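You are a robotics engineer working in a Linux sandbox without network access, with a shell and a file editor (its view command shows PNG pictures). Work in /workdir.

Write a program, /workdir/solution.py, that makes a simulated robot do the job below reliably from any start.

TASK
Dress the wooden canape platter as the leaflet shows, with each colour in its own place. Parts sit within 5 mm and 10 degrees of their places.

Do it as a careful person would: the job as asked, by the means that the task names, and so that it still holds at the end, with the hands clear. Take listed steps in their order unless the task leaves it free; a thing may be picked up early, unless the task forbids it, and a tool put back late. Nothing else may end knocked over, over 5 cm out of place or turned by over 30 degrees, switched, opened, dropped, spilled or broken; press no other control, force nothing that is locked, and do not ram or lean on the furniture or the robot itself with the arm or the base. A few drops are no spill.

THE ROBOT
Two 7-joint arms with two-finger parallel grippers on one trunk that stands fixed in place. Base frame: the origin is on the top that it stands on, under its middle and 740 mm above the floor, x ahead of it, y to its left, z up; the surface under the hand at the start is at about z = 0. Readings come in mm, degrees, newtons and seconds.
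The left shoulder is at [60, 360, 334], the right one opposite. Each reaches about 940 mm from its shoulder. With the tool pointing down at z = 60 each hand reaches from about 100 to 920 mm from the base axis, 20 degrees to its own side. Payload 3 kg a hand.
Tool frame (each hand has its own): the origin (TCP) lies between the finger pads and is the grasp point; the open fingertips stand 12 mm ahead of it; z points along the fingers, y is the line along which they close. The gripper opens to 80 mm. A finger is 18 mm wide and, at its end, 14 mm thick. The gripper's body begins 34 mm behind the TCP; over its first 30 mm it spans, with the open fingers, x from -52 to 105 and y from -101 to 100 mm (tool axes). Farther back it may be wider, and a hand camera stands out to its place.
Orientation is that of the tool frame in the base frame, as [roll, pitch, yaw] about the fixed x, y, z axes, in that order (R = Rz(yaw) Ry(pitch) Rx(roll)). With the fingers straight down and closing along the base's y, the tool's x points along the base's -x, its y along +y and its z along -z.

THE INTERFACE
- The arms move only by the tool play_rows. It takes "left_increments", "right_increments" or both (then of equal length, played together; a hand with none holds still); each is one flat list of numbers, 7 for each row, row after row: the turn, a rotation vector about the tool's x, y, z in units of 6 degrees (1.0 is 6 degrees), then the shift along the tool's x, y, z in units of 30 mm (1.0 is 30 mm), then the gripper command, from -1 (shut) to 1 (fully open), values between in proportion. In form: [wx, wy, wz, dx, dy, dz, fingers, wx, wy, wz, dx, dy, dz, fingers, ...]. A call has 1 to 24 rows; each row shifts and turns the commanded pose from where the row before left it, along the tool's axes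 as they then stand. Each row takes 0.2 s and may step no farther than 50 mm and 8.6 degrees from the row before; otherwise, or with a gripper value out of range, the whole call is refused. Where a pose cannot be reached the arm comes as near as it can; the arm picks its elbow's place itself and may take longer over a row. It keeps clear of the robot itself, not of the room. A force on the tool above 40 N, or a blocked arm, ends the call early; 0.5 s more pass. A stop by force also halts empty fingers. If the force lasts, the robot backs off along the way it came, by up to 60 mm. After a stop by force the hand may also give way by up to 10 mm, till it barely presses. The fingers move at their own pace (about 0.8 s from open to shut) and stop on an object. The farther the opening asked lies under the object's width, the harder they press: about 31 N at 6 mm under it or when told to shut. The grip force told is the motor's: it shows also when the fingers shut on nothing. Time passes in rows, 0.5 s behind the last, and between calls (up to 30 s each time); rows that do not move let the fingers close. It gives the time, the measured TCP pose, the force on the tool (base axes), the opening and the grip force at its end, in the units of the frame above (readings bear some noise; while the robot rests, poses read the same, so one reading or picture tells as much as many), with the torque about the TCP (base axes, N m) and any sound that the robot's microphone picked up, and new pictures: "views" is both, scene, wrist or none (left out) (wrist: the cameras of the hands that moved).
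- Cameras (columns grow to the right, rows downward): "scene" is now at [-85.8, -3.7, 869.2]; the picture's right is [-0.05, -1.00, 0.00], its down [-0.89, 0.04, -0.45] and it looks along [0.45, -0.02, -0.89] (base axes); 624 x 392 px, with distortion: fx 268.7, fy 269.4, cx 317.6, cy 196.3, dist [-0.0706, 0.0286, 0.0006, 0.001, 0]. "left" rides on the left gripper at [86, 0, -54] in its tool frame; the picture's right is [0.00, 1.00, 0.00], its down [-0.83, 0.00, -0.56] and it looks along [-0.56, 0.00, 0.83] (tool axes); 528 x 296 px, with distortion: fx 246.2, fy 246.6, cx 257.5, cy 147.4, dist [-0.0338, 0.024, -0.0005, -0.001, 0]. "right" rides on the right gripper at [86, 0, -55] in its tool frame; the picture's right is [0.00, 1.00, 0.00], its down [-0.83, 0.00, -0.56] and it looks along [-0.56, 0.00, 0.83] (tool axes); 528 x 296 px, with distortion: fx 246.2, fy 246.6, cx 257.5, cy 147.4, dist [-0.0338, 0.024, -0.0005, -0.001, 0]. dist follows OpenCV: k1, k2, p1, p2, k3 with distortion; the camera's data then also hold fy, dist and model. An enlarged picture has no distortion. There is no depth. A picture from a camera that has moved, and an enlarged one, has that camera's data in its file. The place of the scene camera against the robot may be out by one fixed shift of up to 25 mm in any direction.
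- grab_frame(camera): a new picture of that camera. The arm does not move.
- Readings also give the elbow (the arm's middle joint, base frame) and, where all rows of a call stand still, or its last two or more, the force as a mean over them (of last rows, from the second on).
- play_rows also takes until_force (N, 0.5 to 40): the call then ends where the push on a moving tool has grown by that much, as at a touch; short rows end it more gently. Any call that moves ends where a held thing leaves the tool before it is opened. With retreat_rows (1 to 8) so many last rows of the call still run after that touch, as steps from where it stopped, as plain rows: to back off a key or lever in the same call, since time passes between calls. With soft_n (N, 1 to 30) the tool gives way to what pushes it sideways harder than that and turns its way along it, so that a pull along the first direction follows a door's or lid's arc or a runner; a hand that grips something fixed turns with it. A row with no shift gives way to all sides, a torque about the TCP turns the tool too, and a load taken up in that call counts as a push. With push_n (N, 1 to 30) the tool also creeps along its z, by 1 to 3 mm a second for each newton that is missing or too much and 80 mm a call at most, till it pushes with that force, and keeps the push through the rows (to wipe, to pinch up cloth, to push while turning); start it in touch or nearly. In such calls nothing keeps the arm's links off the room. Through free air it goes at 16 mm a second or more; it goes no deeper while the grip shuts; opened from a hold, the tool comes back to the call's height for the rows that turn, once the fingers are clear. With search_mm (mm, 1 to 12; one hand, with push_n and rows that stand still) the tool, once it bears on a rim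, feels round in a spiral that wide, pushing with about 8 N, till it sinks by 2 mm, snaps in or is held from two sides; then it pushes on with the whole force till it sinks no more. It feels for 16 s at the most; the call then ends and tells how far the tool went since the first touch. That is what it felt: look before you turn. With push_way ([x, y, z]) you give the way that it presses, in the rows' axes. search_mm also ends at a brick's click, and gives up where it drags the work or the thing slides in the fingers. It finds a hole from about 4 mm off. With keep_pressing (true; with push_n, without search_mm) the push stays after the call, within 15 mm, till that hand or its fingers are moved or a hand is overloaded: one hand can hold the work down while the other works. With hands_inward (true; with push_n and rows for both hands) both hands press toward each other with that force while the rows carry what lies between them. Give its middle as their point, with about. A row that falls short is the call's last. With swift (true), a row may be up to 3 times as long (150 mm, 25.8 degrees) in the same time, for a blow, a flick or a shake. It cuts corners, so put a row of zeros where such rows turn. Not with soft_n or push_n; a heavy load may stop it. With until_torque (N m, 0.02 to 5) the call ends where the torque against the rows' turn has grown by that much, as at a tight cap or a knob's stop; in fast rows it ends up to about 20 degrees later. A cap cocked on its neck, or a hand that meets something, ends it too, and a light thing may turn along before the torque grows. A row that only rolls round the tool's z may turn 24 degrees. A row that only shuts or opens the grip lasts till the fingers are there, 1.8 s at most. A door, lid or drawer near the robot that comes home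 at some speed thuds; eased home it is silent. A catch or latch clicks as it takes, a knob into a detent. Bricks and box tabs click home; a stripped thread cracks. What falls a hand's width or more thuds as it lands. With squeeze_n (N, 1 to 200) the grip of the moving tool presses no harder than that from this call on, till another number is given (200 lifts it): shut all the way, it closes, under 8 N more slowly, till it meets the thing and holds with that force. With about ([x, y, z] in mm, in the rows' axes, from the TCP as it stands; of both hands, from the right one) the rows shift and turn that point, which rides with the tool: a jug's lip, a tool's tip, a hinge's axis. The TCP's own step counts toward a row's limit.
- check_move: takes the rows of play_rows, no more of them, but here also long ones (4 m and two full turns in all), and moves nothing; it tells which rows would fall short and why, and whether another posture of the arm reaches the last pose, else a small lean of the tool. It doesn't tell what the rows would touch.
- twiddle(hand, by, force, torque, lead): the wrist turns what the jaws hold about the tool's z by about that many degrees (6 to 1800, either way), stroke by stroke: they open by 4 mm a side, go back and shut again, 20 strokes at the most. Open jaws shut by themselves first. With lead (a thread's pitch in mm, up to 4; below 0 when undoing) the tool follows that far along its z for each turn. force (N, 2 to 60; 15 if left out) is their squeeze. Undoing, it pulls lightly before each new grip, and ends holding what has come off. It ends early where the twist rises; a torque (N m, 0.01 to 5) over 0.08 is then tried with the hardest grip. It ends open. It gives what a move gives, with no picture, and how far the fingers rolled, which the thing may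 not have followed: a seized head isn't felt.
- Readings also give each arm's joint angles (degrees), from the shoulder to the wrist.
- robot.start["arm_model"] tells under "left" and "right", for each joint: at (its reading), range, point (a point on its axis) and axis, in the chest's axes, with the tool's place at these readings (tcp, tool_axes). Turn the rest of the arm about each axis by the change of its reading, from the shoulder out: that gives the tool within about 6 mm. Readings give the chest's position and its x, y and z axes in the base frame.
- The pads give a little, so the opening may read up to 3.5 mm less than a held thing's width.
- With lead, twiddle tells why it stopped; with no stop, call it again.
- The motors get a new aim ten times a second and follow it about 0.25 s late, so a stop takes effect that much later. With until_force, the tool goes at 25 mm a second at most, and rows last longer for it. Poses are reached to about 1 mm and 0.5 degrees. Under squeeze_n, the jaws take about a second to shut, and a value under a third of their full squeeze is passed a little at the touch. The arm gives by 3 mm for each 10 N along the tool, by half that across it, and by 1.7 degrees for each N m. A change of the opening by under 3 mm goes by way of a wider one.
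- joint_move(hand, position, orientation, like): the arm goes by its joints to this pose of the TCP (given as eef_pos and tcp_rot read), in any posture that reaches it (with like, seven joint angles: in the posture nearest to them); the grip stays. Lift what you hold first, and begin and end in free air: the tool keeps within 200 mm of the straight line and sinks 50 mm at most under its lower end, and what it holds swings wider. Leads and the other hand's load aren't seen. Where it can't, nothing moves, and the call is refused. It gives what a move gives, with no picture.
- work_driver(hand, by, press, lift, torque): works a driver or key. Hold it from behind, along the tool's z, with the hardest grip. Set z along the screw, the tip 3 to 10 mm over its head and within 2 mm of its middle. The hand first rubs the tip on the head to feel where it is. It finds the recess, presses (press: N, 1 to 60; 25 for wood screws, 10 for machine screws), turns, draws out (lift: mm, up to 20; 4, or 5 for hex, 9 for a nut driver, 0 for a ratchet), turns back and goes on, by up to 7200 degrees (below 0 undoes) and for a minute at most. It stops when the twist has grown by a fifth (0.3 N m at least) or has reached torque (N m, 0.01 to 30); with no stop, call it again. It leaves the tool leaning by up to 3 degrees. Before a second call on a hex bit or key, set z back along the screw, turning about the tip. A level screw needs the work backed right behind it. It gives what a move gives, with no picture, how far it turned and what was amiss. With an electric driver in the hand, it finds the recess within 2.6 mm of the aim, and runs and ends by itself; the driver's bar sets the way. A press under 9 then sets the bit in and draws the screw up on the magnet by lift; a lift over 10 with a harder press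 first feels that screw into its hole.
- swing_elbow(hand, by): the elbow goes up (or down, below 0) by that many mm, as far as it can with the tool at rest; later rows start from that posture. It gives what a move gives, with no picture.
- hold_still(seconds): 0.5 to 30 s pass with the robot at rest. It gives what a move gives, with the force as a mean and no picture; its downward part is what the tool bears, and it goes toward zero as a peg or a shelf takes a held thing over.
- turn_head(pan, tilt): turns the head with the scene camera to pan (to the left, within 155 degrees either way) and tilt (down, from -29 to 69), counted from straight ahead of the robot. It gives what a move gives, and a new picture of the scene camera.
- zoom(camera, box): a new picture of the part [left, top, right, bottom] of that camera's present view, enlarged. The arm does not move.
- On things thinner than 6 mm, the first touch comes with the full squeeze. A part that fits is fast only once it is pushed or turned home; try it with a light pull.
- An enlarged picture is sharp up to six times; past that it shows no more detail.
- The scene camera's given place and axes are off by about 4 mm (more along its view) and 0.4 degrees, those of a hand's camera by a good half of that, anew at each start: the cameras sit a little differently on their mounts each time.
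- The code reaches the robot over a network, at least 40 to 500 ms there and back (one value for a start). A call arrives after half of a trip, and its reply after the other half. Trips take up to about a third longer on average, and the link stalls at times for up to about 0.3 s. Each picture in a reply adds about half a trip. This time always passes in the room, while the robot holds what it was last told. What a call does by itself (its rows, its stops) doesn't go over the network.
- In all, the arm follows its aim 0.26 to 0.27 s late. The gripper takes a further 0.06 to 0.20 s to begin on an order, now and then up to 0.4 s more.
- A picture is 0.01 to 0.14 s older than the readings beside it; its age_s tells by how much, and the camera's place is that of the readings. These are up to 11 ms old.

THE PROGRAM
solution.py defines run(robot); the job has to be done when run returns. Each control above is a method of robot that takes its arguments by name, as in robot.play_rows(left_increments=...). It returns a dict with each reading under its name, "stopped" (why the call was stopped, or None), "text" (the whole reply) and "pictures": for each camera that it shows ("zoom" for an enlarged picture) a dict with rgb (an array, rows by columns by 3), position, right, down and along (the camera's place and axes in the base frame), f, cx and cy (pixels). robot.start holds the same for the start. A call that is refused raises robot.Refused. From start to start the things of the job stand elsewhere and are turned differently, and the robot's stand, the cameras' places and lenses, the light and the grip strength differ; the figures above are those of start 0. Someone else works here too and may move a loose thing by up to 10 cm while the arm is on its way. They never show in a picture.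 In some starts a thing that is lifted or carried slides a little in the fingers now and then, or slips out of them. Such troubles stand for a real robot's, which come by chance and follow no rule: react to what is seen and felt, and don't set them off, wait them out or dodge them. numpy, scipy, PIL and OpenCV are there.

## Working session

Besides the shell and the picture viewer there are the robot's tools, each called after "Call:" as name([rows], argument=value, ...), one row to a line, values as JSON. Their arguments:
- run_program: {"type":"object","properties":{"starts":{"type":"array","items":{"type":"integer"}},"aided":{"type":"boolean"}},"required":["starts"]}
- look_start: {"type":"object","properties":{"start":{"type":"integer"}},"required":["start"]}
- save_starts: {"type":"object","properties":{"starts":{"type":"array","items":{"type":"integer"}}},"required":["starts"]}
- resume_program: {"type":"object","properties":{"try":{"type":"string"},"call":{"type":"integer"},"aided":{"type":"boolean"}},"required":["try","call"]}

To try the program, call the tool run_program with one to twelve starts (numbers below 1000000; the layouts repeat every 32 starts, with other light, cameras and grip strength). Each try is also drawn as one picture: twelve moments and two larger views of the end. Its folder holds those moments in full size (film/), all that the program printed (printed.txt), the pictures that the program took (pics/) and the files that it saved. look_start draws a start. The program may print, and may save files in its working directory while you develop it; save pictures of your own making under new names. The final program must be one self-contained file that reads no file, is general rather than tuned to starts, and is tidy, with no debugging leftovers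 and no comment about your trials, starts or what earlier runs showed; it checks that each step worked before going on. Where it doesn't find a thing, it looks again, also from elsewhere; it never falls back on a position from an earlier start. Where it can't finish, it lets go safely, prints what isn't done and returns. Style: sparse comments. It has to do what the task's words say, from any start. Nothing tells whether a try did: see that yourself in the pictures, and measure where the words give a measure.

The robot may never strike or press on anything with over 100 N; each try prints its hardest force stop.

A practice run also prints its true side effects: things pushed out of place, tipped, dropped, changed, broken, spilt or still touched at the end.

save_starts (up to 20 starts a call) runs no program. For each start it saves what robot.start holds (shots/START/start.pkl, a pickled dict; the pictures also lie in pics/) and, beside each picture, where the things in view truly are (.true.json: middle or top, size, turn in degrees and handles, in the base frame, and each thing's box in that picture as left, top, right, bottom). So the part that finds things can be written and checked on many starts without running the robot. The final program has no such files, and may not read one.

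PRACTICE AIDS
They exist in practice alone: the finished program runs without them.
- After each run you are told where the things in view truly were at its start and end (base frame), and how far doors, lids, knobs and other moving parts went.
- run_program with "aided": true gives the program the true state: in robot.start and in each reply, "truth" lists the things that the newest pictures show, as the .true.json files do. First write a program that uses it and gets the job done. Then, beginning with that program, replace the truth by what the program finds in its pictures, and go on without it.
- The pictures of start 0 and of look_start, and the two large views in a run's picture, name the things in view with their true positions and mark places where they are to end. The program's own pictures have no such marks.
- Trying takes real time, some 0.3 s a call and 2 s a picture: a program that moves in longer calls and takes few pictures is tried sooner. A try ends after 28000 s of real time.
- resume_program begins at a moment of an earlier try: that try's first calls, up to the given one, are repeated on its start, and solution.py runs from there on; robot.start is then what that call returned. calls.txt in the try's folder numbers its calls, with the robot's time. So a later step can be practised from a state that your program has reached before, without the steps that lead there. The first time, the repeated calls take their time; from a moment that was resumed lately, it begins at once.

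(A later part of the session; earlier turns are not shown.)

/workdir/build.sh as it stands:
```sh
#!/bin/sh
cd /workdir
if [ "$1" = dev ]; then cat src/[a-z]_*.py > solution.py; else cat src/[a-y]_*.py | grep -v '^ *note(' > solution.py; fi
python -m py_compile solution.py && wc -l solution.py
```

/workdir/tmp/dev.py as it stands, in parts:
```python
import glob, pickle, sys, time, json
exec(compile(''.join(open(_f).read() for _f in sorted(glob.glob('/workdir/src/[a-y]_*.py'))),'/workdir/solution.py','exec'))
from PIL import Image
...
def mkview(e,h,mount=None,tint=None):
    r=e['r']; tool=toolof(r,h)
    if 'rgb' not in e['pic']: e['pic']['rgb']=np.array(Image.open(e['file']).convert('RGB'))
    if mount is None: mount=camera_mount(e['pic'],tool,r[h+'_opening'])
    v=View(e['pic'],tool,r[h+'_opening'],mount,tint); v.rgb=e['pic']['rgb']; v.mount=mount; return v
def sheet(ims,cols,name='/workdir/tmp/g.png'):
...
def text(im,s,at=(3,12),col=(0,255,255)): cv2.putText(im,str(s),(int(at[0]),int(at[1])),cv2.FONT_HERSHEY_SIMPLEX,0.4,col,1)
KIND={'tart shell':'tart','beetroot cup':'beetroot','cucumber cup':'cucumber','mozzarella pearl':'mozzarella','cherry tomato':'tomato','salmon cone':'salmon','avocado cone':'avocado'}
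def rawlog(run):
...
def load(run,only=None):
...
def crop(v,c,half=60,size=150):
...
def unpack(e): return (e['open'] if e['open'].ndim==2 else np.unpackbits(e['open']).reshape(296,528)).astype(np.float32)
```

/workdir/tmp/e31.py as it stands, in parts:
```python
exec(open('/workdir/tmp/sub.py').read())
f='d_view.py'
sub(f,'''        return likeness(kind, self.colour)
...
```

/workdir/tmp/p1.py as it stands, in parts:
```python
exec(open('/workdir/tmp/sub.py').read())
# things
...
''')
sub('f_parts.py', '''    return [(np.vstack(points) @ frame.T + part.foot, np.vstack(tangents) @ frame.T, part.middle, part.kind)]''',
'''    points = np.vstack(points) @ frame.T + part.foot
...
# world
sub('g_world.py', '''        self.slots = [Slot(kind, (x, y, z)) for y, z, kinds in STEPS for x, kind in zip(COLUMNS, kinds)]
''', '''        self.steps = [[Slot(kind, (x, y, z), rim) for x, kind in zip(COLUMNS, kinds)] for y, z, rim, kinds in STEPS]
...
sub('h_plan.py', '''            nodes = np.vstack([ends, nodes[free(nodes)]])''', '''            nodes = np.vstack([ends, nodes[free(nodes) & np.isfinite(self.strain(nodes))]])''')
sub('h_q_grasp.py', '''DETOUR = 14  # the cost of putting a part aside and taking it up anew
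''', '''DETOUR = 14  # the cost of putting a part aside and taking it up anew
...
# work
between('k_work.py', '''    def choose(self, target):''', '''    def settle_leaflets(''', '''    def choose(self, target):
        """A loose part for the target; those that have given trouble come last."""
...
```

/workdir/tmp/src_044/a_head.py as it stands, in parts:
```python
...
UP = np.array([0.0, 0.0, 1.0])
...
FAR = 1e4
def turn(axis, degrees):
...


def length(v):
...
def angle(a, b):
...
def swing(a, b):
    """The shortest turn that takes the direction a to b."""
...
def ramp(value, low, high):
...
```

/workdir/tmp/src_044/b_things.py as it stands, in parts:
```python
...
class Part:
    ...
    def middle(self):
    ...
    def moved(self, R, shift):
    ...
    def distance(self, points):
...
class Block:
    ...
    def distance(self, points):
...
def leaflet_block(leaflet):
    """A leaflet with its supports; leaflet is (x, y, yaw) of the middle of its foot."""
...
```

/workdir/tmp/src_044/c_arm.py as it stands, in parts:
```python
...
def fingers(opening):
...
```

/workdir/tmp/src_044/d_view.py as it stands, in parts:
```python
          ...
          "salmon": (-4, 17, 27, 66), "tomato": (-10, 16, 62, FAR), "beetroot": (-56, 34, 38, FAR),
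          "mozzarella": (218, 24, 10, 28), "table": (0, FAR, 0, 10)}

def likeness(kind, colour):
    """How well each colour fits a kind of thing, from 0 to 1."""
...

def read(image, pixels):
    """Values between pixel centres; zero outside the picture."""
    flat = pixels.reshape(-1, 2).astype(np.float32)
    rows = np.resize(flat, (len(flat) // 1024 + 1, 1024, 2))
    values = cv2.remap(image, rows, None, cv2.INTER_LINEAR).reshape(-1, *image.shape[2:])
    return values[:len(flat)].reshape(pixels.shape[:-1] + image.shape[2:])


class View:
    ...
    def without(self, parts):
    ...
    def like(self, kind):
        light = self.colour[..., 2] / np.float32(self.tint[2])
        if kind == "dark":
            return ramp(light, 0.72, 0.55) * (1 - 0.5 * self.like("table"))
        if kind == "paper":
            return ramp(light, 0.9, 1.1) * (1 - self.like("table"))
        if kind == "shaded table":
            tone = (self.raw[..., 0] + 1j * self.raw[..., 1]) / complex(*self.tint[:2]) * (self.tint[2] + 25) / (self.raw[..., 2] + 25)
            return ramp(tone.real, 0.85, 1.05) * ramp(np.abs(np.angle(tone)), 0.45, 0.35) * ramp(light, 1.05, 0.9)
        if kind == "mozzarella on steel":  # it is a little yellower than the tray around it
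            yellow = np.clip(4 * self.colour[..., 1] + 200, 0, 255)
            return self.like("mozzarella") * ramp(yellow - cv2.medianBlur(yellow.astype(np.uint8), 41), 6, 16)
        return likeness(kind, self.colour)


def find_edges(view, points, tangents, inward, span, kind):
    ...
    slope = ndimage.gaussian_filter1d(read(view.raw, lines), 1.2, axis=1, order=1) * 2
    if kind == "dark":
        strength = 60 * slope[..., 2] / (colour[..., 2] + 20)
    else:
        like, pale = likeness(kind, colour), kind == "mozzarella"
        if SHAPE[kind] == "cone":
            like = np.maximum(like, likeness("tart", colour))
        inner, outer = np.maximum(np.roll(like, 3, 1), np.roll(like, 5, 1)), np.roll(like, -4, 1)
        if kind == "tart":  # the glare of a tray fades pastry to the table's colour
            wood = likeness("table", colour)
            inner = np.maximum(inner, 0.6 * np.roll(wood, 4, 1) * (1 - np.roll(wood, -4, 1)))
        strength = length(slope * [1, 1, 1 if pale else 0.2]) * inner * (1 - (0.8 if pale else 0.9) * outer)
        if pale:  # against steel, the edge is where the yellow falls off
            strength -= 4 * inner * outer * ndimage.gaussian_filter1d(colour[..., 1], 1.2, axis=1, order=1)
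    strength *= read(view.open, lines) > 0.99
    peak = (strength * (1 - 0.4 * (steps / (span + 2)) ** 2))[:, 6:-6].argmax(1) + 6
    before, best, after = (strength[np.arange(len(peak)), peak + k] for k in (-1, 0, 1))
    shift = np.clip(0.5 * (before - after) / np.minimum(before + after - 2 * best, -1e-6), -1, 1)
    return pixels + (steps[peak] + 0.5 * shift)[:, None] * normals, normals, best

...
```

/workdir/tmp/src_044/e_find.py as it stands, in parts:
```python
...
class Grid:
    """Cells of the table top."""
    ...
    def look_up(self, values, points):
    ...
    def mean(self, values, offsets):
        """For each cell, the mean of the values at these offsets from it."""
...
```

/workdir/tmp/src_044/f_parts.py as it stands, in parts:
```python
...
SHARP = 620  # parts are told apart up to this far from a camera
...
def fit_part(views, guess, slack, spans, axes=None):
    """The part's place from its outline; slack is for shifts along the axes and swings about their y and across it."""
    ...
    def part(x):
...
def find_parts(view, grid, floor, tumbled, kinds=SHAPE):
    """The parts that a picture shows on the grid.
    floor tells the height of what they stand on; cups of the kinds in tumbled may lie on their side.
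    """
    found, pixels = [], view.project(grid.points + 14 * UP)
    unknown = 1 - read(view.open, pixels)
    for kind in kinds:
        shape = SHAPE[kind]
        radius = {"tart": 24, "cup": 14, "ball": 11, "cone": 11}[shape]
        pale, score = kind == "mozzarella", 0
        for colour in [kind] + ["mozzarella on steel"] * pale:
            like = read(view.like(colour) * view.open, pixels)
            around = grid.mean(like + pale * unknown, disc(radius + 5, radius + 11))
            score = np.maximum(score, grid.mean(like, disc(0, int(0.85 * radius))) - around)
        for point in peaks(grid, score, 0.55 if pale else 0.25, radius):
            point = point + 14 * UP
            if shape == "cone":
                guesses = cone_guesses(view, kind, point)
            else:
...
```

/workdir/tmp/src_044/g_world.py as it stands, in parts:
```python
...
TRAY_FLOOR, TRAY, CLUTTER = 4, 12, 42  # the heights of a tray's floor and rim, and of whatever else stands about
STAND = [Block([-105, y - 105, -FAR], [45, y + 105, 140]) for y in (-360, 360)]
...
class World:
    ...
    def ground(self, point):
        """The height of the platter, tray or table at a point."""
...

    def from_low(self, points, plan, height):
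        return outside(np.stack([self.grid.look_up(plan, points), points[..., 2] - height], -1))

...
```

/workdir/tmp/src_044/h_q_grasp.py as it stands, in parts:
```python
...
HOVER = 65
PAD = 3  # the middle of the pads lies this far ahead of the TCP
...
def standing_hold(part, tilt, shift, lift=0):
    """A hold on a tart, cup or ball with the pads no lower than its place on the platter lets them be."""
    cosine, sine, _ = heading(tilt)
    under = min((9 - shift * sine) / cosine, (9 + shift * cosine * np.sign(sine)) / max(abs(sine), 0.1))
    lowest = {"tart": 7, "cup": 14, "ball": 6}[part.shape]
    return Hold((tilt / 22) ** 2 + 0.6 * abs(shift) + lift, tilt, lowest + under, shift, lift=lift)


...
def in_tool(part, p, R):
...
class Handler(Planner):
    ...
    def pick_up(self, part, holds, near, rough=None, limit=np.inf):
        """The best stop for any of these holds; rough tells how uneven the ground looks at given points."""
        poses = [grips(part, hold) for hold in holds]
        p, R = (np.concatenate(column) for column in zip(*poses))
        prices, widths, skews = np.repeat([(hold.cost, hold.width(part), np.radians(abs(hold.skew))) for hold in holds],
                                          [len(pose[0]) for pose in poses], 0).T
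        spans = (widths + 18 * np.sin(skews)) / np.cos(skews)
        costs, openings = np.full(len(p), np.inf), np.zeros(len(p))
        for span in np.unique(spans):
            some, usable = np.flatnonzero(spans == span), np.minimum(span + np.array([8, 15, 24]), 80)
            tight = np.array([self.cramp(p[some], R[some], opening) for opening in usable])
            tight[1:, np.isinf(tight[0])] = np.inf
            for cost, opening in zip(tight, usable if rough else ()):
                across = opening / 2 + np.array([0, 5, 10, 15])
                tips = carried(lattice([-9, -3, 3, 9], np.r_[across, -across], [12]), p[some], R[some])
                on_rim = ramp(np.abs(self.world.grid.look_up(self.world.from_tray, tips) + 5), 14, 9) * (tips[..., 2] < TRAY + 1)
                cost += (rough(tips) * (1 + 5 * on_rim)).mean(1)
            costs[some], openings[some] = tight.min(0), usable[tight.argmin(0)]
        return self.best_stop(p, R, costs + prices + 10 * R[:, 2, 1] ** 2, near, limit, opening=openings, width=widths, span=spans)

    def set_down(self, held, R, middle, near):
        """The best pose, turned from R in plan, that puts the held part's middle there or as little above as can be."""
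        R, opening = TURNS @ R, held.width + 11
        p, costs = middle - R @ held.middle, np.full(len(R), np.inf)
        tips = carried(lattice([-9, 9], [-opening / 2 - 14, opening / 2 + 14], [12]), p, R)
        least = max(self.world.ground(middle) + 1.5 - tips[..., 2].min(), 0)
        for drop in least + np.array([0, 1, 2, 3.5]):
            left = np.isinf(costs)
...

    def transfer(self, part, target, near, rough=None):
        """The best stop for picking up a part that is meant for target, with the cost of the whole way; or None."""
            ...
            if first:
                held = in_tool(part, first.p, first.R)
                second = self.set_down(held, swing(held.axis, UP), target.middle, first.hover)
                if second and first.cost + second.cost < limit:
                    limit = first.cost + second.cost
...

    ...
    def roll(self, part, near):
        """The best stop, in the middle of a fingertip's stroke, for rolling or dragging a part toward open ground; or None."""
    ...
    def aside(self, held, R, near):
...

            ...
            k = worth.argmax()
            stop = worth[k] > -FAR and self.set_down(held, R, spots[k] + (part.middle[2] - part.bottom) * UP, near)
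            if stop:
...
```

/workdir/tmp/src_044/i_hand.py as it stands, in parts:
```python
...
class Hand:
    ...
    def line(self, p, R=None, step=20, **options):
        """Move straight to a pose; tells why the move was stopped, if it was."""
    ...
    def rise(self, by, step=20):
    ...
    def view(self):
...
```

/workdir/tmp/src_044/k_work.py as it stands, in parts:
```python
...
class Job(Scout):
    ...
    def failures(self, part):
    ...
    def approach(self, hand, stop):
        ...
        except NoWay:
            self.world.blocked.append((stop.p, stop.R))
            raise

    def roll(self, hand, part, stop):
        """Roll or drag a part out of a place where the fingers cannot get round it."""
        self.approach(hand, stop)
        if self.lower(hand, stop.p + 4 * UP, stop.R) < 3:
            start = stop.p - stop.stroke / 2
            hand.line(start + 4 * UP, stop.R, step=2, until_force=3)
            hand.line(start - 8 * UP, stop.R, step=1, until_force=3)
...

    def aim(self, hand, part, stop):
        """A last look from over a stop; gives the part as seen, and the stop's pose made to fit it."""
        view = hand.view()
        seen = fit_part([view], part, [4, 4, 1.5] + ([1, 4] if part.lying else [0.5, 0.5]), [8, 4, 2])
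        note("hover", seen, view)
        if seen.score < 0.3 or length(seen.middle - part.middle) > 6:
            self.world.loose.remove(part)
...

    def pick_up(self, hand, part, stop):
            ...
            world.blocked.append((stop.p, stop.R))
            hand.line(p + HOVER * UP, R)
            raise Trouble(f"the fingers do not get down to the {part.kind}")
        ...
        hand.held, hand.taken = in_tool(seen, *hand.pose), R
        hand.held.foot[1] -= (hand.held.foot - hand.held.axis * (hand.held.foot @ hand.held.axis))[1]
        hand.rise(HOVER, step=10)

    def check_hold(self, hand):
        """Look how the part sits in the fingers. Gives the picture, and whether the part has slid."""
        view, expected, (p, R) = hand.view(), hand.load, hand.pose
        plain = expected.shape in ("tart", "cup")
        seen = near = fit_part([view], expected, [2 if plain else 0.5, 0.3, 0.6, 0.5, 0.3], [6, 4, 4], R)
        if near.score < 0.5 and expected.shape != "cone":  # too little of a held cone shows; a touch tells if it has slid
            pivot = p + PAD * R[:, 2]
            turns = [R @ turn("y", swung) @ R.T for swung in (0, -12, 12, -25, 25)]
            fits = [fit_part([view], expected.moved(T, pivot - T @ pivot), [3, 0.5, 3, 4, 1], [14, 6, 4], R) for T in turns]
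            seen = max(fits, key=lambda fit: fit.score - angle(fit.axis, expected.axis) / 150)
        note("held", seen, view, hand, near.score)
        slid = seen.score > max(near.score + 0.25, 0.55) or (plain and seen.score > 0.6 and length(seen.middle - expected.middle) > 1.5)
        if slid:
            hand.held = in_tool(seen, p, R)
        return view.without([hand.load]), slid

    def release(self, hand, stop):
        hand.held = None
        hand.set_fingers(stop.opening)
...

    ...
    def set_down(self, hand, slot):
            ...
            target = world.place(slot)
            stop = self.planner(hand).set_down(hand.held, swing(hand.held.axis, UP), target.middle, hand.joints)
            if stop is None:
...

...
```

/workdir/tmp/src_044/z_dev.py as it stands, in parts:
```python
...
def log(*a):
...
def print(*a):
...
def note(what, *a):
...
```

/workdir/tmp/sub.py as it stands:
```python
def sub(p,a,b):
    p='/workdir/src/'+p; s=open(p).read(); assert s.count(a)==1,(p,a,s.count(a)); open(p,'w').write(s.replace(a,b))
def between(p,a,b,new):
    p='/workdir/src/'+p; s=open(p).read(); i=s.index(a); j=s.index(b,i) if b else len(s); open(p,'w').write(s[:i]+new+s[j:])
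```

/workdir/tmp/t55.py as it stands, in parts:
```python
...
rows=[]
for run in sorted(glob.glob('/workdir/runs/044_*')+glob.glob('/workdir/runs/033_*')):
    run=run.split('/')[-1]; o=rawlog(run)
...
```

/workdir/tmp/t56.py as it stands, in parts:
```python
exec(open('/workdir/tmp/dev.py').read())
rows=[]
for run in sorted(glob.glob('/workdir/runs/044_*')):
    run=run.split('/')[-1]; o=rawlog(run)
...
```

View /workdir/tmp/g.png

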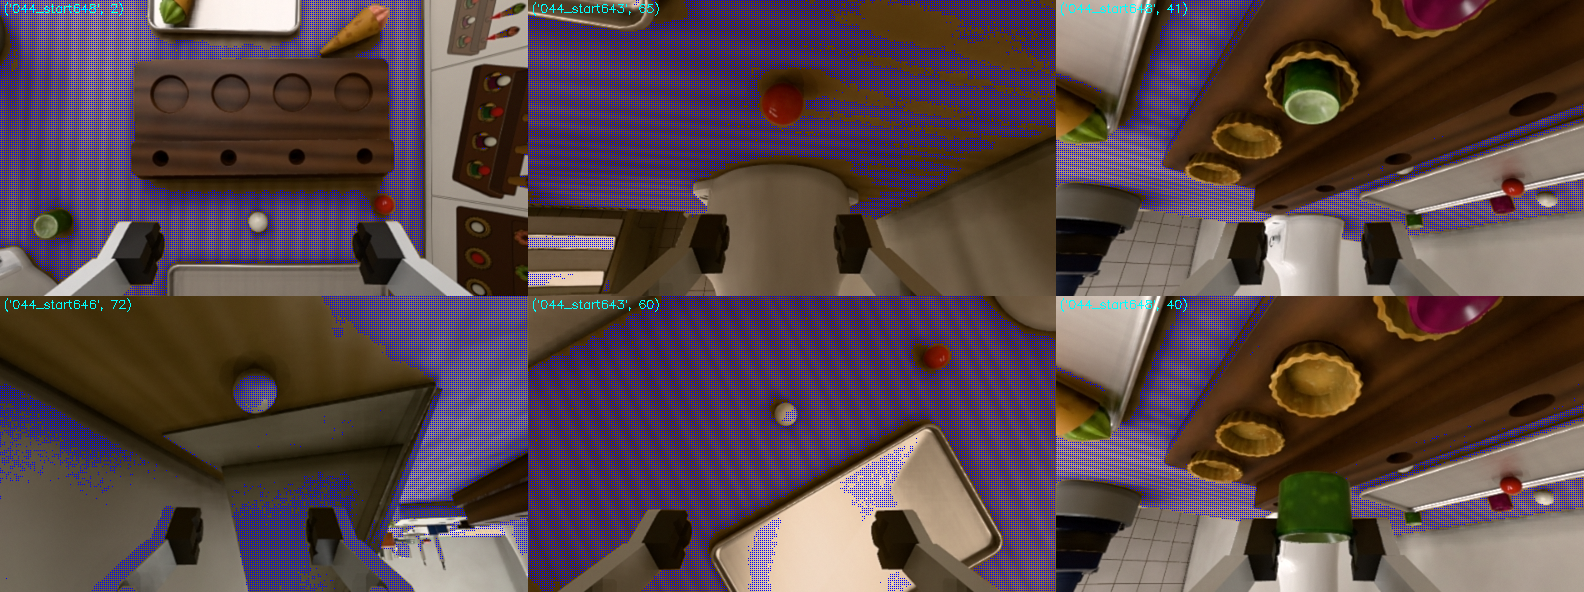

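```bash
cd /workdir && cat > tmp/e50.py <<'E'
exec(open('/workdir/tmp/sub.py').read())
sub('d_view.py','''        return likeness(kind, self.colour)

''','''        if kind == "mozzarella in shade":  # it takes on the table's colour, but is brighter than the table around it
            around = cv2.medianBlur(self.raw[..., 2].astype(np.uint8), 41)
            return np.maximum(self.like("mozzarella"), self.like("table")) * outshines(self.raw[..., 2], around)
        return likeness(kind, self.colour)

''')
sub('d_view.py','''def read(image, pixels):''','''def outshines(light, other):
    return ramp(light / (other + 1.0), 1.25, 1.45)


def read(image, pixels):''')
sub('d_view.py','''        if kind == "tart":  # the glare of a tray fades pastry to the table's colour
            wood = likeness("table", colour)
            inner = np.maximum(inner, 0.6 * np.roll(wood, 4, 1) * (1 - np.roll(wood, -4, 1)))
''','''        wood, light = likeness("table", colour), colour[..., 2]
        if kind == "tart":  # the glare of a tray fades pastry to the table's colour
            inner = np.maximum(inner, 0.6 * np.roll(wood, 4, 1) * (1 - np.roll(wood, -4, 1)))
        if pale:
            inner = np.maximum(inner, np.roll(wood, 4, 1) * outshines(np.roll(light, 4, 1), np.roll(light, -4, 1)))
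''')
sub('f_parts.py','["mozzarella on steel"] * pale','["mozzarella on steel", "mozzarella in shade"] * pale')
E
python tmp/e50.py && cat > tmp/t57.py <<'E'
import sys
src=sys.argv[1]
exec(open('/workdir/tmp/dev.py').read().replace("/workdir/src/",src))
out={}
for run in sorted(glob.glob('/workdir/runs/044_*')+glob.glob('/workdir/runs/033_*')):
    run=run.split('/')[-1]; o=rawlog(run); w=World(*o['room']); w.from_tray=o['trays']
    for k,e in enumerate(o['log'][:100]):
        if 'file' in e and not any(n[0] in('hover','held') for n in e['notes']) and e['r'][e['hand']+'_opening']>75 and k>1:
            v=mkview(e,e['hand'],e['mount'],e['tint']); v.open=unpack(e); del e['pic']['rgb']
            grid=Grid(np.maximum(v.position[:2]-520,w.grid.low),np.minimum(v.position[:2]+520,w.grid.points[-1,-1,:2]),2.5)
            out[run,k]=[(p.middle,p.score,p.seen_from) for p in find_parts(v,grid,w.floor,set(),['mozzarella']) if p.seen_from<SHARP and all(leaflet_block(l).distance(p.middle)>0 for l in w.leaflets) and all(s.distance(p.middle)>-11 for s in STAND)]
pickle.dump(out,open(sys.argv[2],'wb')); print(len(out),sum(map(len,out.values())))
E
(time python tmp/t57.py /workdir/tmp/src_044/ tmp/old.pkl) 2>&1 | head -3 & python tmp/t57.py /workdir/src/ tmp/new.pkl; wait
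```

```text
468 251

real	1m11.775s
468 255
```

```bash
cd /workdir && cat > tmp/t58.py <<'E'
exec(open('/workdir/tmp/dev.py').read())
A,B=(pickle.load(open(f'/workdir/tmp/{n}.pkl','rb')) for n in('old','new')); ims=[]
for key in A:
    for tag,a,b in(('old',A[key],B[key]),('new',B[key],A[key])):
        for m,s,d in a:
            if all(length(m-x[0])>3 for x in b):
                e=rawlog(key[0])['log'][key[1]]; v=mkview(e,e['hand'],e['mount'],e['tint']); im=crop(v,m,50,160)[0]; text(im,f'{tag} {key[0][-3:]} {key[1]} {s:.2f}'); ims.append(im); print(tag,key,m,round(s,2),round(d))
sheet(ims,8)
E
python tmp/t58.py; python tmp/t55.py | head -5
```

```text
new ('044_start643', 12) [211.89 -67.36  11.12] 1.0 273
new ('044_start643', 72) [356.66 165.63  29.53] 0.63 310
new ('044_start643', 94) [356.77 165.44  29.52] 1.0 310
new ('044_start645', 94) [355.04 114.72  29.51] 1.0 310
old ('044_start659', 9) [ 597.89 -731.23   11.77] 0.79 571
new ('044_start659', 9) [ 599.56 -733.58   10.88] 1.0 581
0.3 646 56 [ 6.  8. 10.] [115. 185. 206.] [16. 21. 80.] [24. 35. 96.]
0.31 652 63 [10. 14. 16.] [213. 218. 224.] [21. 31. 93.] [23. 36. 85.]
0.36 646 72 [ 7.  9. 10.] [128. 193. 208.] [17. 23. 93.] [24. 35. 96.]
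0.42 646 82 [ 7.  9. 11.] [148. 198. 209.] [18. 25. 98.] [24. 35. 96.]
0.6 645 53 [20. 23. 25.] [222. 228. 234.] [16. 32. 79.] [ 16.  29. 112.]
```

View /workdir/tmp/g.png

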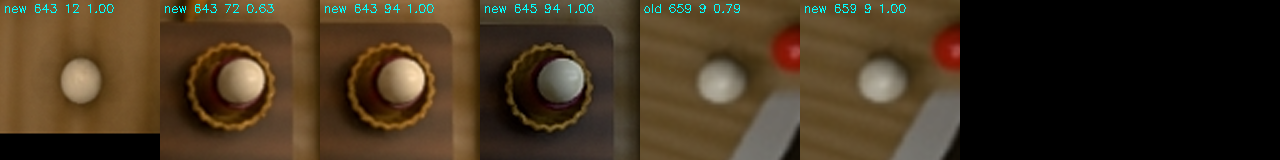

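```bash
cd /workdir && cat > tmp/e51.py <<'E'
exec(open('/workdir/tmp/sub.py').read())
sub('k_work.py','if seen.score < 0.3 or length(seen.middle - part.middle) > 6:','if seen.score < 0.3 / max(self.failures(part), 1) or length(seen.middle - part.middle) > 6:')
sub('k_work.py','''        seen = fit_part([view], part, [4, 4, 1.5] + ([1, 4] if part.lying else [0.5, 0.5]), [8, 4, 2])''',
'''        slack = [4, 4, 1 if part.shape == "ball" else 1.5] + ([1, 4] if part.lying else [0.5, 0.5])
        seen = fit_part([view], part, slack, [8, 4, 2])''')
sub('k_work.py','''        self.approach(hand, stop)
        seen, p, R = self.aim(hand, part, stop)
''','''        self.approach(hand, stop)
        world.blocked.append((stop.p, stop.R))  # until it has worked
        seen, p, R = self.aim(hand, part, stop)
''')
sub('k_work.py','''            world.blocked.append((stop.p, stop.R))
            hand.line(p + HOVER * UP, R)''','''            hand.line(p + HOVER * UP, R)''')
sub('k_work.py','''(hand.held.foot @ hand.held.axis))[1]
        hand.rise(HOVER, step=10)
''','''(hand.held.foot @ hand.held.axis))[1]
        hand.rise(HOVER, step=10)
        world.blocked.pop()
''')
between('k_work.py','    def check_hold','    def release','''    def check_hold(self, hand):
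        """Look how the part sits in the fingers. Gives the picture, and whether the part has slid."""
        view, expected, (p, R) = hand.view(), hand.load, hand.pose
        plain = expected.shape in ("tart", "cup")
        seen = near = fit_part([view], expected, [2 if plain else 0.5, 0.3, 0.6, 0.5, 0.3], [6, 4, 4], R)
        if near.score < 0.5 and expected.shape != "cone":  # too little of a held cone shows; a touch tells if it has slid
            pivot, slack = p + PAD * R[:, 2], [3, 0.5, 3] + ([4, 1] if plain else [0.1, 0.1])
            turns = [R @ turn("y", swung) @ R.T for swung in ((0, -12, 12, -25, 25) if plain else (0,))]
            fits = [fit_part([view], expected.moved(T, pivot - T @ pivot), slack, [14, 6, 4], R) for T in turns]
            seen = max(fits, key=lambda fit: fit.score - angle(fit.axis, expected.axis) / 150)
        note("held", seen, view, hand, near.score)
        clearly, shift = seen.score > max(near.score + 0.25, 0.55), length(seen.middle - expected.middle)
        slid = (clearly or (seen.score > 0.6 and shift > 1.5)) if plain else (clearly and shift > 3.5)
        if slid:
            hand.held = in_tool(seen, p, R)
        return view.without([hand.load]), slid

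''')
sub('k_work.py','set_down(hand.held, swing(hand.held.axis, UP), target.middle, hand.joints)','deliver(hand.held, target, hand.joints)')
sub('h_q_grasp.py','''    def set_down(self, held, R, middle, near):
        """The best pose, turned from R in plan, that puts the held part's middle there or as little above as can be."""''',
'''    def set_down(self, held, R, middle, rim, near):
        """The best pose, turned from R in plan, that puts the held part's middle there or as little above as can be.

        The fingertips stay above the height rim, so that they drag nothing along as they open.
        """''')
sub('h_q_grasp.py','least = max(self.world.ground(middle) + 1.5 - tips[..., 2].min(), 0)','least = max(rim + 2.5 - tips[..., 2].min(), 0)')
sub('h_q_grasp.py','''    def transfer(self''','''    def deliver(self, held, target, near):
        return self.set_down(held, swing(held.axis, UP), target.middle, target.hidden_under, near)

    def transfer(self''')
sub('h_q_grasp.py','''                held = in_tool(part, first.p, first.R)
                second = self.set_down(held, swing(held.axis, UP), target.middle, first.hover)
''','''                second = self.deliver(in_tool(part, first.p, first.R), target, first.hover)
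''')
sub('h_q_grasp.py','''            stop = worth[k] > -FAR and self.set_down(held, R, spots[k] + (part.middle[2] - part.bottom) * UP, near)''',
'''            stop = worth[k] > -FAR and self.set_down(held, R, spots[k] + (part.middle[2] - part.bottom) * UP, 0, near)''')
sub('h_q_grasp.py','''{"tart": 7, "cup": 14, "ball": 6}''','''{"tart": 7, "cup": 14, "ball": 6.5}''')
sub('h_q_grasp.py','''                on_rim = ramp(np.abs(self.world.grid.look_up(self.world.from_tray, tips) + 5), 14, 9) * (tips[..., 2] < TRAY + 1)
                cost += (rough(tips) * (1 + 5 * on_rim)).mean(1)
''','''                from_rim, low = self.world.from_rim(tips), tips[..., 2] < TRAY + 1
                beyond_rim = from_rim * self.world.from_rim(part.middle) < 0
                cost += (rough(tips) * (1 + 5 * low * ramp(np.abs(from_rim), 14, 9))).mean(1) + 5 * (low & beyond_rim).any(1)
''')
sub('g_world.py','''    def from_low(self''','''    def from_rim(self, points):
        """The distance in plan from the rim of a tray; below zero inside."""
        return self.grid.look_up(self.from_tray, points) + 5

    def from_low(self''')
E
python tmp/e51.py && ./build.sh dev && grep -B7 -A8 "salmon does not go" runs/044_start645/log.txt | cut -c1-200;  grep -B12 -A3 "tomato has gone" runs/044_start652/log.txt | cut -c1-200; grep -B6 -A8 "tomato has left" runs/044_start652/log.txt | cut -c1-200
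```

```text
1979 solution.py
[868s v85] plan salmon left [288.1 398.6  14.6] (np.float64(7.8), True, array([-37., -18., -91.]), 55)
[880s v86] hover salmon left [289.4 401.3  17. ] tilt 87.0 yaw 64.5 score 0.80  
[888s v86] lowered [-0.8  0.4  1. ] False
[891s v86] shut 29.5
[901s v87] held salmon left [ 434.3 -106.1  132. ] tilt 0.4 yaw 74.3 score 0.65  | shift(tool) [1. 0. 1.] prior tilt 0.1 yaw -148.0  open 29.6 s0 0.65
[906s v87] lowered [-0.2 -0.9 29.9] True
[911s v88] platter [390.3  -0.3 -89.7] 0.83 0.3798922510864778
[911s v88] PRINT the salmon does not go into its place
[911s v88] aside [239.6   4.6  24.8]
[926s v88] lowered [-0.6 -0.4  5.8] True
[936s v89] platter [390.    0.1 -89.8] 0.81 0.2645689987566855
[936s v89] placed mozzarella left [359.1 108.   46.8] tilt 0.0 yaw 156.2 score 1.00  | off [-0.6  0.2  0. ]
[936s v89] placed tomato left [360.4  32.4  46.8] tilt 0.0 yaw -64.8 score 1.00  | off [ 0.5 -3.3 -0. ]
[936s v89] placed mozzarella left [360.5 -36.6  46.8] tilt 0.0 yaw -57.5 score 1.00  | off [ 0.3 -0.3  0. ]
[936s v89] placed tomato left [ 358.9 -108.3   46.8] tilt 0.0 yaw 155.3 score 1.00  | off [-1.6 -0.1 -0. ]
[936s v89] placed salmon left [433.4 108.5  67. ] tilt 0.0 yaw 156.6 score 0.69  | off [-0.2  0.4  0. ]
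[507s v62] leaflet 0 [584.4 -99.6   0.1] [-0.3 -0.  -0. ] 0.12195121951219513
[507s v62] plan mozzarella right [ 598.7 -354.4   11.5] (np.float64(2.8), True, array([ -4.,  24., -97.]), 47)
[516s v63] hover mozzarella right [ 598.2 -351.4   10.6] tilt 0.0 yaw -129.5 score 0.22  
[516s v63] PRINT the mozzarella is no longer where it was
[536s v65] leaflet 0 [584.4 -99.6   0.1] [-0.1 -0.  -0. ] 0.12195121951219513
[536s v65] plan mozzarella right [ 598.9 -353.7   11.5] (np.float64(2.4), True, array([ -4.,  24., -97.]), 47)
[542s v66] hover mozzarella right [ 598.7 -353.4   11.7] tilt 0.0 yaw 95.8 score 1.00  
[551s v66] lowered [ 1.2 -0.1 -0.3] False
[554s v66] shut 21.5
[560s v67] held mozzarella right [ 348.5 -138.6  113.3] tilt 11.5 yaw -9.1 score 0.65  | shift(tool) [ 1.7 -0.1 -1.3] prior tilt 0.1 yaw 170.5  open 21.3 s0 0.46
[570s v67] lowered [0.4 0.1 1.2] True
[573s v68] placed mozzarella right [ 350.2 -138.9   46.9] tilt 0.0 yaw 167.3 score 1.00  | off [ 0.8 -0.4  0. ]
[580s v69] PRINT the tomato has gone from its place
[603s v70] leaflet 0 [584.4 -99.6   0.1] [0. 0. 0.] 0.0
[603s v70] plan tomato right [ 630.  -439.7   10.7] (np.float64(2.5), True, array([ -8.,  23., -97.]), 47)
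[609s v71] hover tomato right [ 630.  -440.3   10.3] tilt 0.0 yaw -179.0 score 1.00  
[643s v74] platter [ 378.7 -101.6  -89.3] 0.98 1.2201183830899385
[643s v74] placed mozzarella right [346.8   6.1  46.9] tilt 0.0 yaw -29.5 score 1.00  | off [0.6 0.7 0. ]
[643s v74] placed tomato right [350.8 -63.   46.8] tilt 0.0 yaw -43.6 score 1.00  | off [ 3.1  3.6 -0. ]
[645s v75] platter [ 378.7 -101.6  -89.3] 0.98 1.192865360048128
[645s v75] placed tomato right [350.8 -63.   46.8] tilt 0.0 yaw -55.7 score 1.00  | off [ 3.1  3.6 -0. ]
[647s v76] placed tomato right [350.5 -62.9  46.9] tilt 0.0 yaw -152.4 score 1.00  | off [2.7 3.7 0. ]
[647s v76] PRINT the tomato has left its place
[647s v76] placed mozzarella right [ 350.  -139.    46.8] tilt 0.0 yaw 20.1 score 1.00  | off [ 0.7 -0.5  0. ]
[647s v76] placed tomato right [ 351.2 -211.5   46.8] tilt 0.0 yaw -95.8 score 1.00  | off [ 0.2 -0.9 -0. ]
[650s v77] plan tomato right [350.3 -63.2  46.9] (np.float64(5.8), True, array([-24.,   0., -97.]), 47)
[658s v78] hover tomato right [351.2 -62.9  47.5] tilt 0.0 yaw -137.3 score 1.00  
[667s v78] lowered [ 1.1 -0.4 -1.6] False
[670s v78] shut 21.7
[673s v79] held tomato right [347.5 -66.2 111.3] tilt 0.1 yaw -12.1 score 0.80  | shift(tool) [ 0.2 -0.   0.6] prior tilt 0.1 yaw -11.8  open 21.7 s0 0.80
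[682s v79] lowered [ 0.3 -0.1  1.7] True
```

```bash
cd /workdir && cat tmp/x_resume.py; cut -c1-200 tmp/x_model.py | head; grep -n " 41[0-9]\.[0-9]" runs/044_start640/calls.txt | cut -c1-140 | head
```

```text
def _link_init(self, robot):
    self.robot = robot
    state = dict(robot.start)
    if "arm_model" not in state or len(state["pictures"]) < 2:
        state = dict(robot.play_rows(left_increments=[0, 0, 0, 0, 0, 0, 1] * 3, right_increments=[0, 0, 0, 0, 0, -1, 1] * 3, views="wrist"))
        state["arm_model"] = robot.start.get("arm_model") or MODEL
    self.state = state
Link.__init__ = _link_init
def _focus(self):
    self.take_in_room(); self.locate_platter([[hand] for hand in self.hands]); world = self.world
    for hand in reversed(self.hands): self.calibrate(hand)
    for s in world.steps[0][:3]: s.filled = True
    slot = world.steps[0][3]; self.lost_at = np.array([132, 213, 8.])
    for _ in range(6):
        try:
            self.fill(slot)
            if slot.filled: return
        except Trouble as t:
            self.recover(t)
Job.dress = _focus
MODEL = {"left": {"at": [13.48, 14.66, 6.03, 101.02, -1.69, 64.41, 20.07], "range": [[-164.0, 164.0], [-99.0, 99.0], [-164.0, 164.0], [6.0, 174.0], [-164.0, 164.0], [-33.0, 179.0], [-209.0, 119.0]], "
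198:198 412.1 s hold_still
199:199 414.4 s joint_move
200:200 416.4 s play_rows
201:201 416.7 s grab_frame
```

```bash
cd /workdir && python - <<'E'
s=open('/workdir/tmp/x_resume.py').read()
s=s.replace("for s in world.steps[0][:3]: s.filled = True","for s in world.slots[:6]: s.filled = True").replace("slot = world.steps[0][3]; self.lost_at = np.array([132, 213, 8.])","slot = world.slots[6]; world.tumbled.add('beetroot'); self.lost_at = np.array([450, -210, 8.])")
open('/workdir/tmp/x_resume2.py','w').write(s)
E
./build.sh dev; cat tmp/x_model.py tmp/x_resume2.py >> solution.py
```

```text
1979 solution.py
```

Call:
resume_program(try="044_start640", call=201, aided=true)

```text
start 640: the program ran to its end; ended at 650 s after 112 calls; force stops 0; side effects: none; picture: runs/045_start640/film.png
truly, at the start (base frame, mm): canape platter middle [390.0, 0.0, 24.0], turned -90.0 degrees; tart shell middle [372.0, 266.0, 12.0], turned 42.0 degrees; beetroot cup middle [129.0, -42.0, 11.0], turned 10.0 degrees; mozzarella pearl middle [103.0, -222.0, 11.0], turned -133.0 degrees; salmon cone middle [368.0, 410.0, 11.0], turned 97.0 degrees; tart shell middle [269.0, 2.0, 8.0], turned -27.0 degrees; cucumber cup middle [266.0, -79.0, 11.0], turned -154.0 degrees; cherry tomato middle [220.0, -397.0, 11.0], turned -155.0 degrees; avocado cone middle [454.0, 354.0, 11.0], turned 75.0 degrees; tart shell middle [619.0, 315.0, 8.0], turned -90.0 degrees; beetroot cup middle [472.0, -261.0, 15.0], turned 166.0 degrees; mozzarella pearl middle [182.0, -188.0, 11.0], turned 2.0 degrees; avocado cone middle [208.0, 103.0, 11.0], turned -89.0 degrees; tart shell middle [508.0, 138.0, 8.0], turned -20.0 degrees; cucumber cup middle [500.0, -71.0, 11.0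], turned -124.0 degrees; cherry tomato middle [215.0, -299.0, 11.0], turned 99.0 degrees
truly, at the end (base frame, mm): canape platter middle [390.0, 0.0, 24.0], turned -90.0 degrees; tart shell middle [361.0, -35.0, 23.0], turned 22.0 degrees; beetroot cup middle [360.0, 109.0, 30.0], turned 40.0 degrees; mozzarella pearl middle [103.0, -222.0, 11.0], turned -133.0 degrees; salmon cone middle [368.0, 410.0, 11.0], turned 97.0 degrees; tart shell middle [361.0, 108.0, 23.0], turned -25.0 degrees; cucumber cup middle [361.0, 35.0, 30.0], turned -136.0 degrees; cherry tomato middle [220.0, -397.0, 11.0], turned -155.0 degrees; avocado cone middle [454.0, 354.0, 11.0], turned 75.0 degrees; tart shell middle [360.0, -108.0, 23.0], turned 152.0 degrees; beetroot cup middle [360.0, -33.0, 30.0], turned -12.0 degrees; mozzarella pearl middle [182.0, -188.0, 11.0], turned 2.0 degrees; avocado cone middle [208.0, 103.0, 11.0], turned -89.0 degrees; tart shell middle [360.0, 36.0, 23.0], turned -35.0 degrees; cucumber cup middle [500.0, -71.0, 11.0], turned -124.0 degrees; cherry tomato middle [215.0, -299.0, 11.0], turned 99.0 degrees
Not done: the platter lacks cucumber, mozzarella, tomato, mozzarella, tomato, salmon, avocado, avocado, salmon.
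```

```bash
cd /workdir && grep -v leaflet runs/045_start640/log.txt | cut -c1-200
```

```text
[444s v3] platter [389.3  -1.1 -90. ] 0.75 3.581814128801691
[460s v6] calibrated right [390.2   0.2 -90.2] [-19.4  -7.2   5.1] [91.7 92.1 95.2]
[477s v9] calibrated left [390.1   0.1 -90.1] [-19.6 -17.   -4.8] [86.9 77.6 82.1]
[485s v12] way up beetroot [-0. -0. -1.]
[485s v12] plan beetroot right [ 453.8 -211.6   13.8] (np.float64(20.1), False, array([  3.,  64., -77.]), 53)
[506s v13] hover beetroot right [ 454.1 -210.6   14.2] tilt 179.6 yaw -140.5 score 1.00 err [-0.9  0.4 -0.8] true tilt 180 yaw -129.0 
[516s v13] lowered [0.4 0.8 0.5] False
[519s v13] shut 29.0
[521s v13] aside [222.3   1.6  20.3]
[538s v13] lowered [0.7 0.1 2. ] True
[552s v14] plan beetroot left [219.5   0.7  14. ] (np.float64(15.7), False, array([ 36.,  65., -67.]), 53)
[560s v15] hover beetroot left [219.3   0.   12.9] tilt 90.0 yaw -118.9 score 0.93 err [ 0.3  0.  -2.1] true tilt 90 yaw 151.0 
[570s v15] lowered [ 1.  0. -0.] False
[573s v15] shut 28.7
[576s v15] aside [219.6  -7.2  17.4]
[592s v15] lowered [0.  0.8 0.4] True
[607s v17] way up beetroot [ 0. -0.  1.]
[607s v17] plan beetroot left [221.4  -5.2   9.6] (np.float64(2.6), True, array([  -0.,    0., -100.]), 53)
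[614s v18] hover beetroot left [222.2  -8.    8.4] tilt 0.1 yaw -29.7 score 1.00 err [ 0.2 -2.  -2.6] true tilt 0 yaw -29.0 
[624s v18] lowered [ 0.6 -0.1 -1. ] False
[627s v18] shut 28.4
[631s v19] held beetroot left [360.4 -34.9  96.4] tilt 0.2 yaw 154.4 score 1.00 err [ 0.4 -0.9 -1.6] true tilt 0 yaw -11.0 | shift(tool) [ 0.5  0.1 -1.2] prior tilt 0.1 yaw -168.5 err [ 0.5 -1.3 -2.8]
[642s v19] lowered [-0.8 -0.7 -1.3] False
[645s v20] placed beetroot left [360.1 -32.8  29.5] tilt 0.0 yaw 57.9 score 1.00 err [ 0.1  0.2 -0.5] true tilt 0 yaw -12.0 | off [ 0.1  3.  -0. ]
[650s v20] PRINT Not done: the platter lacks cucumber, mozzarella, tomato, mozzarella, tomato, salmon, avocado, avocado, salmon.
[650s v20] real 175 cpu 21 MB 134
```

```bash
cd /workdir && cat > tmp/t59.py <<'E'
exec(open('/workdir/tmp/dev.py').read())
import re
def vec(s): return np.array([float(x) for x in s.split()])
E={}
for run in sorted(glob.glob('/workdir/runs/028_*')+glob.glob('/workdir/runs/026_*')+glob.glob('/workdir/runs/030_*')+glob.glob('/workdir/runs/045_*')):
    run=run.split('/')[-1]
    try: o=rawlog(run)
    except Exception: continue
    L=open(f'/workdir/runs/{run}/log.txt').read().split('\n')
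    for i,l in enumerate(L):
        m=re.match(r'\[\d+s v(\d+)\] hover (\w+)',l); p=re.match(r'.* plan \w+ \w+ \[(.*?)\]',L[i-1])
        if not(m and p): continue
        e=o['log'][int(m[1])]; _,kind,foot,axis=e['notes'][0]; part=Part(kind,foot,axis); part.foot=part.foot+vec(p[1])-part.middle
        T=[t for t in e['truth'] or [] if KIND.get(t['name'])==kind and length(part.middle-t['centre'])<10]
        if not T or 'file' not in e: continue
        v=mkview(e,e['hand'],e['mount'],e['tint']); c=np.array(T[0]['centre'])-[0,0,0.3]
        E.setdefault(kind,[]).append([part.middle-c]+[fit_part([v],part,[4,4,z]+([1,4] if part.lying else [.5,.5]),[8,4,2]).middle-c for z in(1.5,1,.7,.45,.2)])
for k,a in E.items():
    a=np.array(a); xy=length(a[...,:2]); print(k,len(a)); print('   z mean',a[...,2].mean(0).round(1),'|z|max',np.abs(a[...,2]).max(0).round(1),'xy mean',xy.mean(0).round(1),'max',xy.max(0).round(1))
E
python tmp/t59.py
```

```text
beetroot 3
   z mean [-0.9 -1.5 -1.3 -1.1 -1.  -0.9] |z|max [1.1 2.3 1.8 1.5 1.3 1.1] xy mean [1.1 1.1 1.  1.  0.9 0.9] max [1.3 2.  1.7 1.5 1.4 1.3]
```

```bash
cd /workdir && ls runs/028_start150 runs/028_start150/pics | head; df -h /workdir | tail -1; du -sh runs
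```

```text
runs/028_start150:
calls.txt
film.png
log.txt
out.pkl
printed.txt
solution.py
/dev/vda        252G  2.7G   79G   4% /
1.2G	runsls: cannot access 'runs/028_start150/pics': No such file or directory
```

```bash
cd /workdir && ls shots | tr '\n' ' '; ls shots/0 shots/0/pics; cat >> tmp/dev.py <<'E'
def layout_truth(n):
    T={}
    for f in glob.glob(f'/workdir/shots/{n%32}/**/*.true.json',recursive=True):
        j=json.load(open(f))
        for t in (j if isinstance(j,list) else j.get('things',[])): T[t['name'],tuple(t.get('centre',()))]=t
    return [t for t in T.values() if 'centre' in t]
E
python - <<'E'
s=open('/workdir/tmp/t59.py').read()
s=s.replace("glob.glob('/workdir/runs/028_*')+glob.glob('/workdir/runs/026_*')+glob.glob('/workdir/runs/030_*')+glob.glob('/workdir/runs/045_*')","glob.glob('/workdir/runs/044_*')").replace("e['truth'] or []","layout_truth(int(run.split('start')[1]))")
open('/workdir/tmp/t59.py','w').write(s)
E
python tmp/t59.py
```

```text
0 1 10 11 12 13 14 15 16 17 18 19 2 20 21 22 23 24 25 26 27 28 29 3 30 31 32 33 34 35 4 5 6 7 8 9 shots/0:
pics
start.pkl

shots/0/pics:
000_left.json
000_left.png
000_left.true.json
000_right.json
000_right.png
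000_right.true.json
000_scene.json
000_scene.png
000_scene.true.json
tart 48
   z mean [-0.5 -0.8 -0.7 -0.6 -0.5 -0.5] |z|max [2.3 3.4 2.9 2.6 2.3 2.3] xy mean [0.7 0.8 0.8 0.7 0.8 0.8] max [4.6 2.9 3.3 3.4 3.6 3.7]
beetroot 26
   z mean [-0.3 -1.1 -0.8 -0.6 -0.4 -0.4] |z|max [3.8 2.1 2.9 3.4 3.7 3.8] xy mean [1.3 1.4 1.3 1.3 1.2 1.2] max [8.7 9.2 9.2 9.2 9.2 9.2]
cucumber 22
   z mean [0.4 0.3 0.3 0.3 0.3 0.4] |z|max [1.4 1.5 1.4 1.4 1.4 1.4] xy mean [0.6 0.5 0.5 0.5 0.6 0.6] max [1.3 1.5 1.5 1.5 1.5 1.5]
mozzarella 39
   z mean [1.1 1.2 1.1 1.1 1.1 1.1] |z|max [1.5 2.4 1.9 1.7 1.6 1.5] xy mean [0.5 0.9 0.8 0.8 0.9 0.9] max [2.5 1.8 1.9 2.1 2.2 2.1]
tomato 23
   z mean [ 0.  -0.3 -0.2 -0.1 -0.   0. ] |z|max [0.2 0.9 0.5 0.4 0.3 0.2] xy mean [0.6 0.5 0.5 0.5 0.5 0.5] max [1.9 1.1 1.  0.9 0.9 0.9]
salmon 11
   z mean [0.9 1.1 1.  1.  0.9 0.9] |z|max [1.7 2.4 2.  1.8 1.7 1.7] xy mean [0.4 0.7 0.6 0.6 0.6 0.6] max [0.9 1.5 1.4 1.3 1.3 1.4]
avocado 20
   z mean [0.6 0.4 0.5 0.6 0.6 0.6] |z|max [2.7 1.8 2.1 2.4 2.5 2.7] xy mean [0.6 0.6 0.6 0.6 0.7 0.8] max [1.2 1.6 1.5 1.9 2.8 3. ]
```

```bash
cd /workdir && python - <<'E'
exec(open('/workdir/tmp/sub.py').read())
sub('k_work.py','''        slack = [4, 4, 1 if part.shape == "ball" else 1.5] + ([1, 4] if part.lying else [0.5, 0.5])
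        seen = fit_part([view], part, slack, [8, 4, 2])''','''        seen = fit_part([view], part, [4, 4, 1.2] + ([1, 4] if part.lying else [0.5, 0.5]), [8, 4, 2])''')
E
./build.sh dev; rm -rf runs/033_*/pics runs/033_*/film
```

```text
1978 solution.py
```

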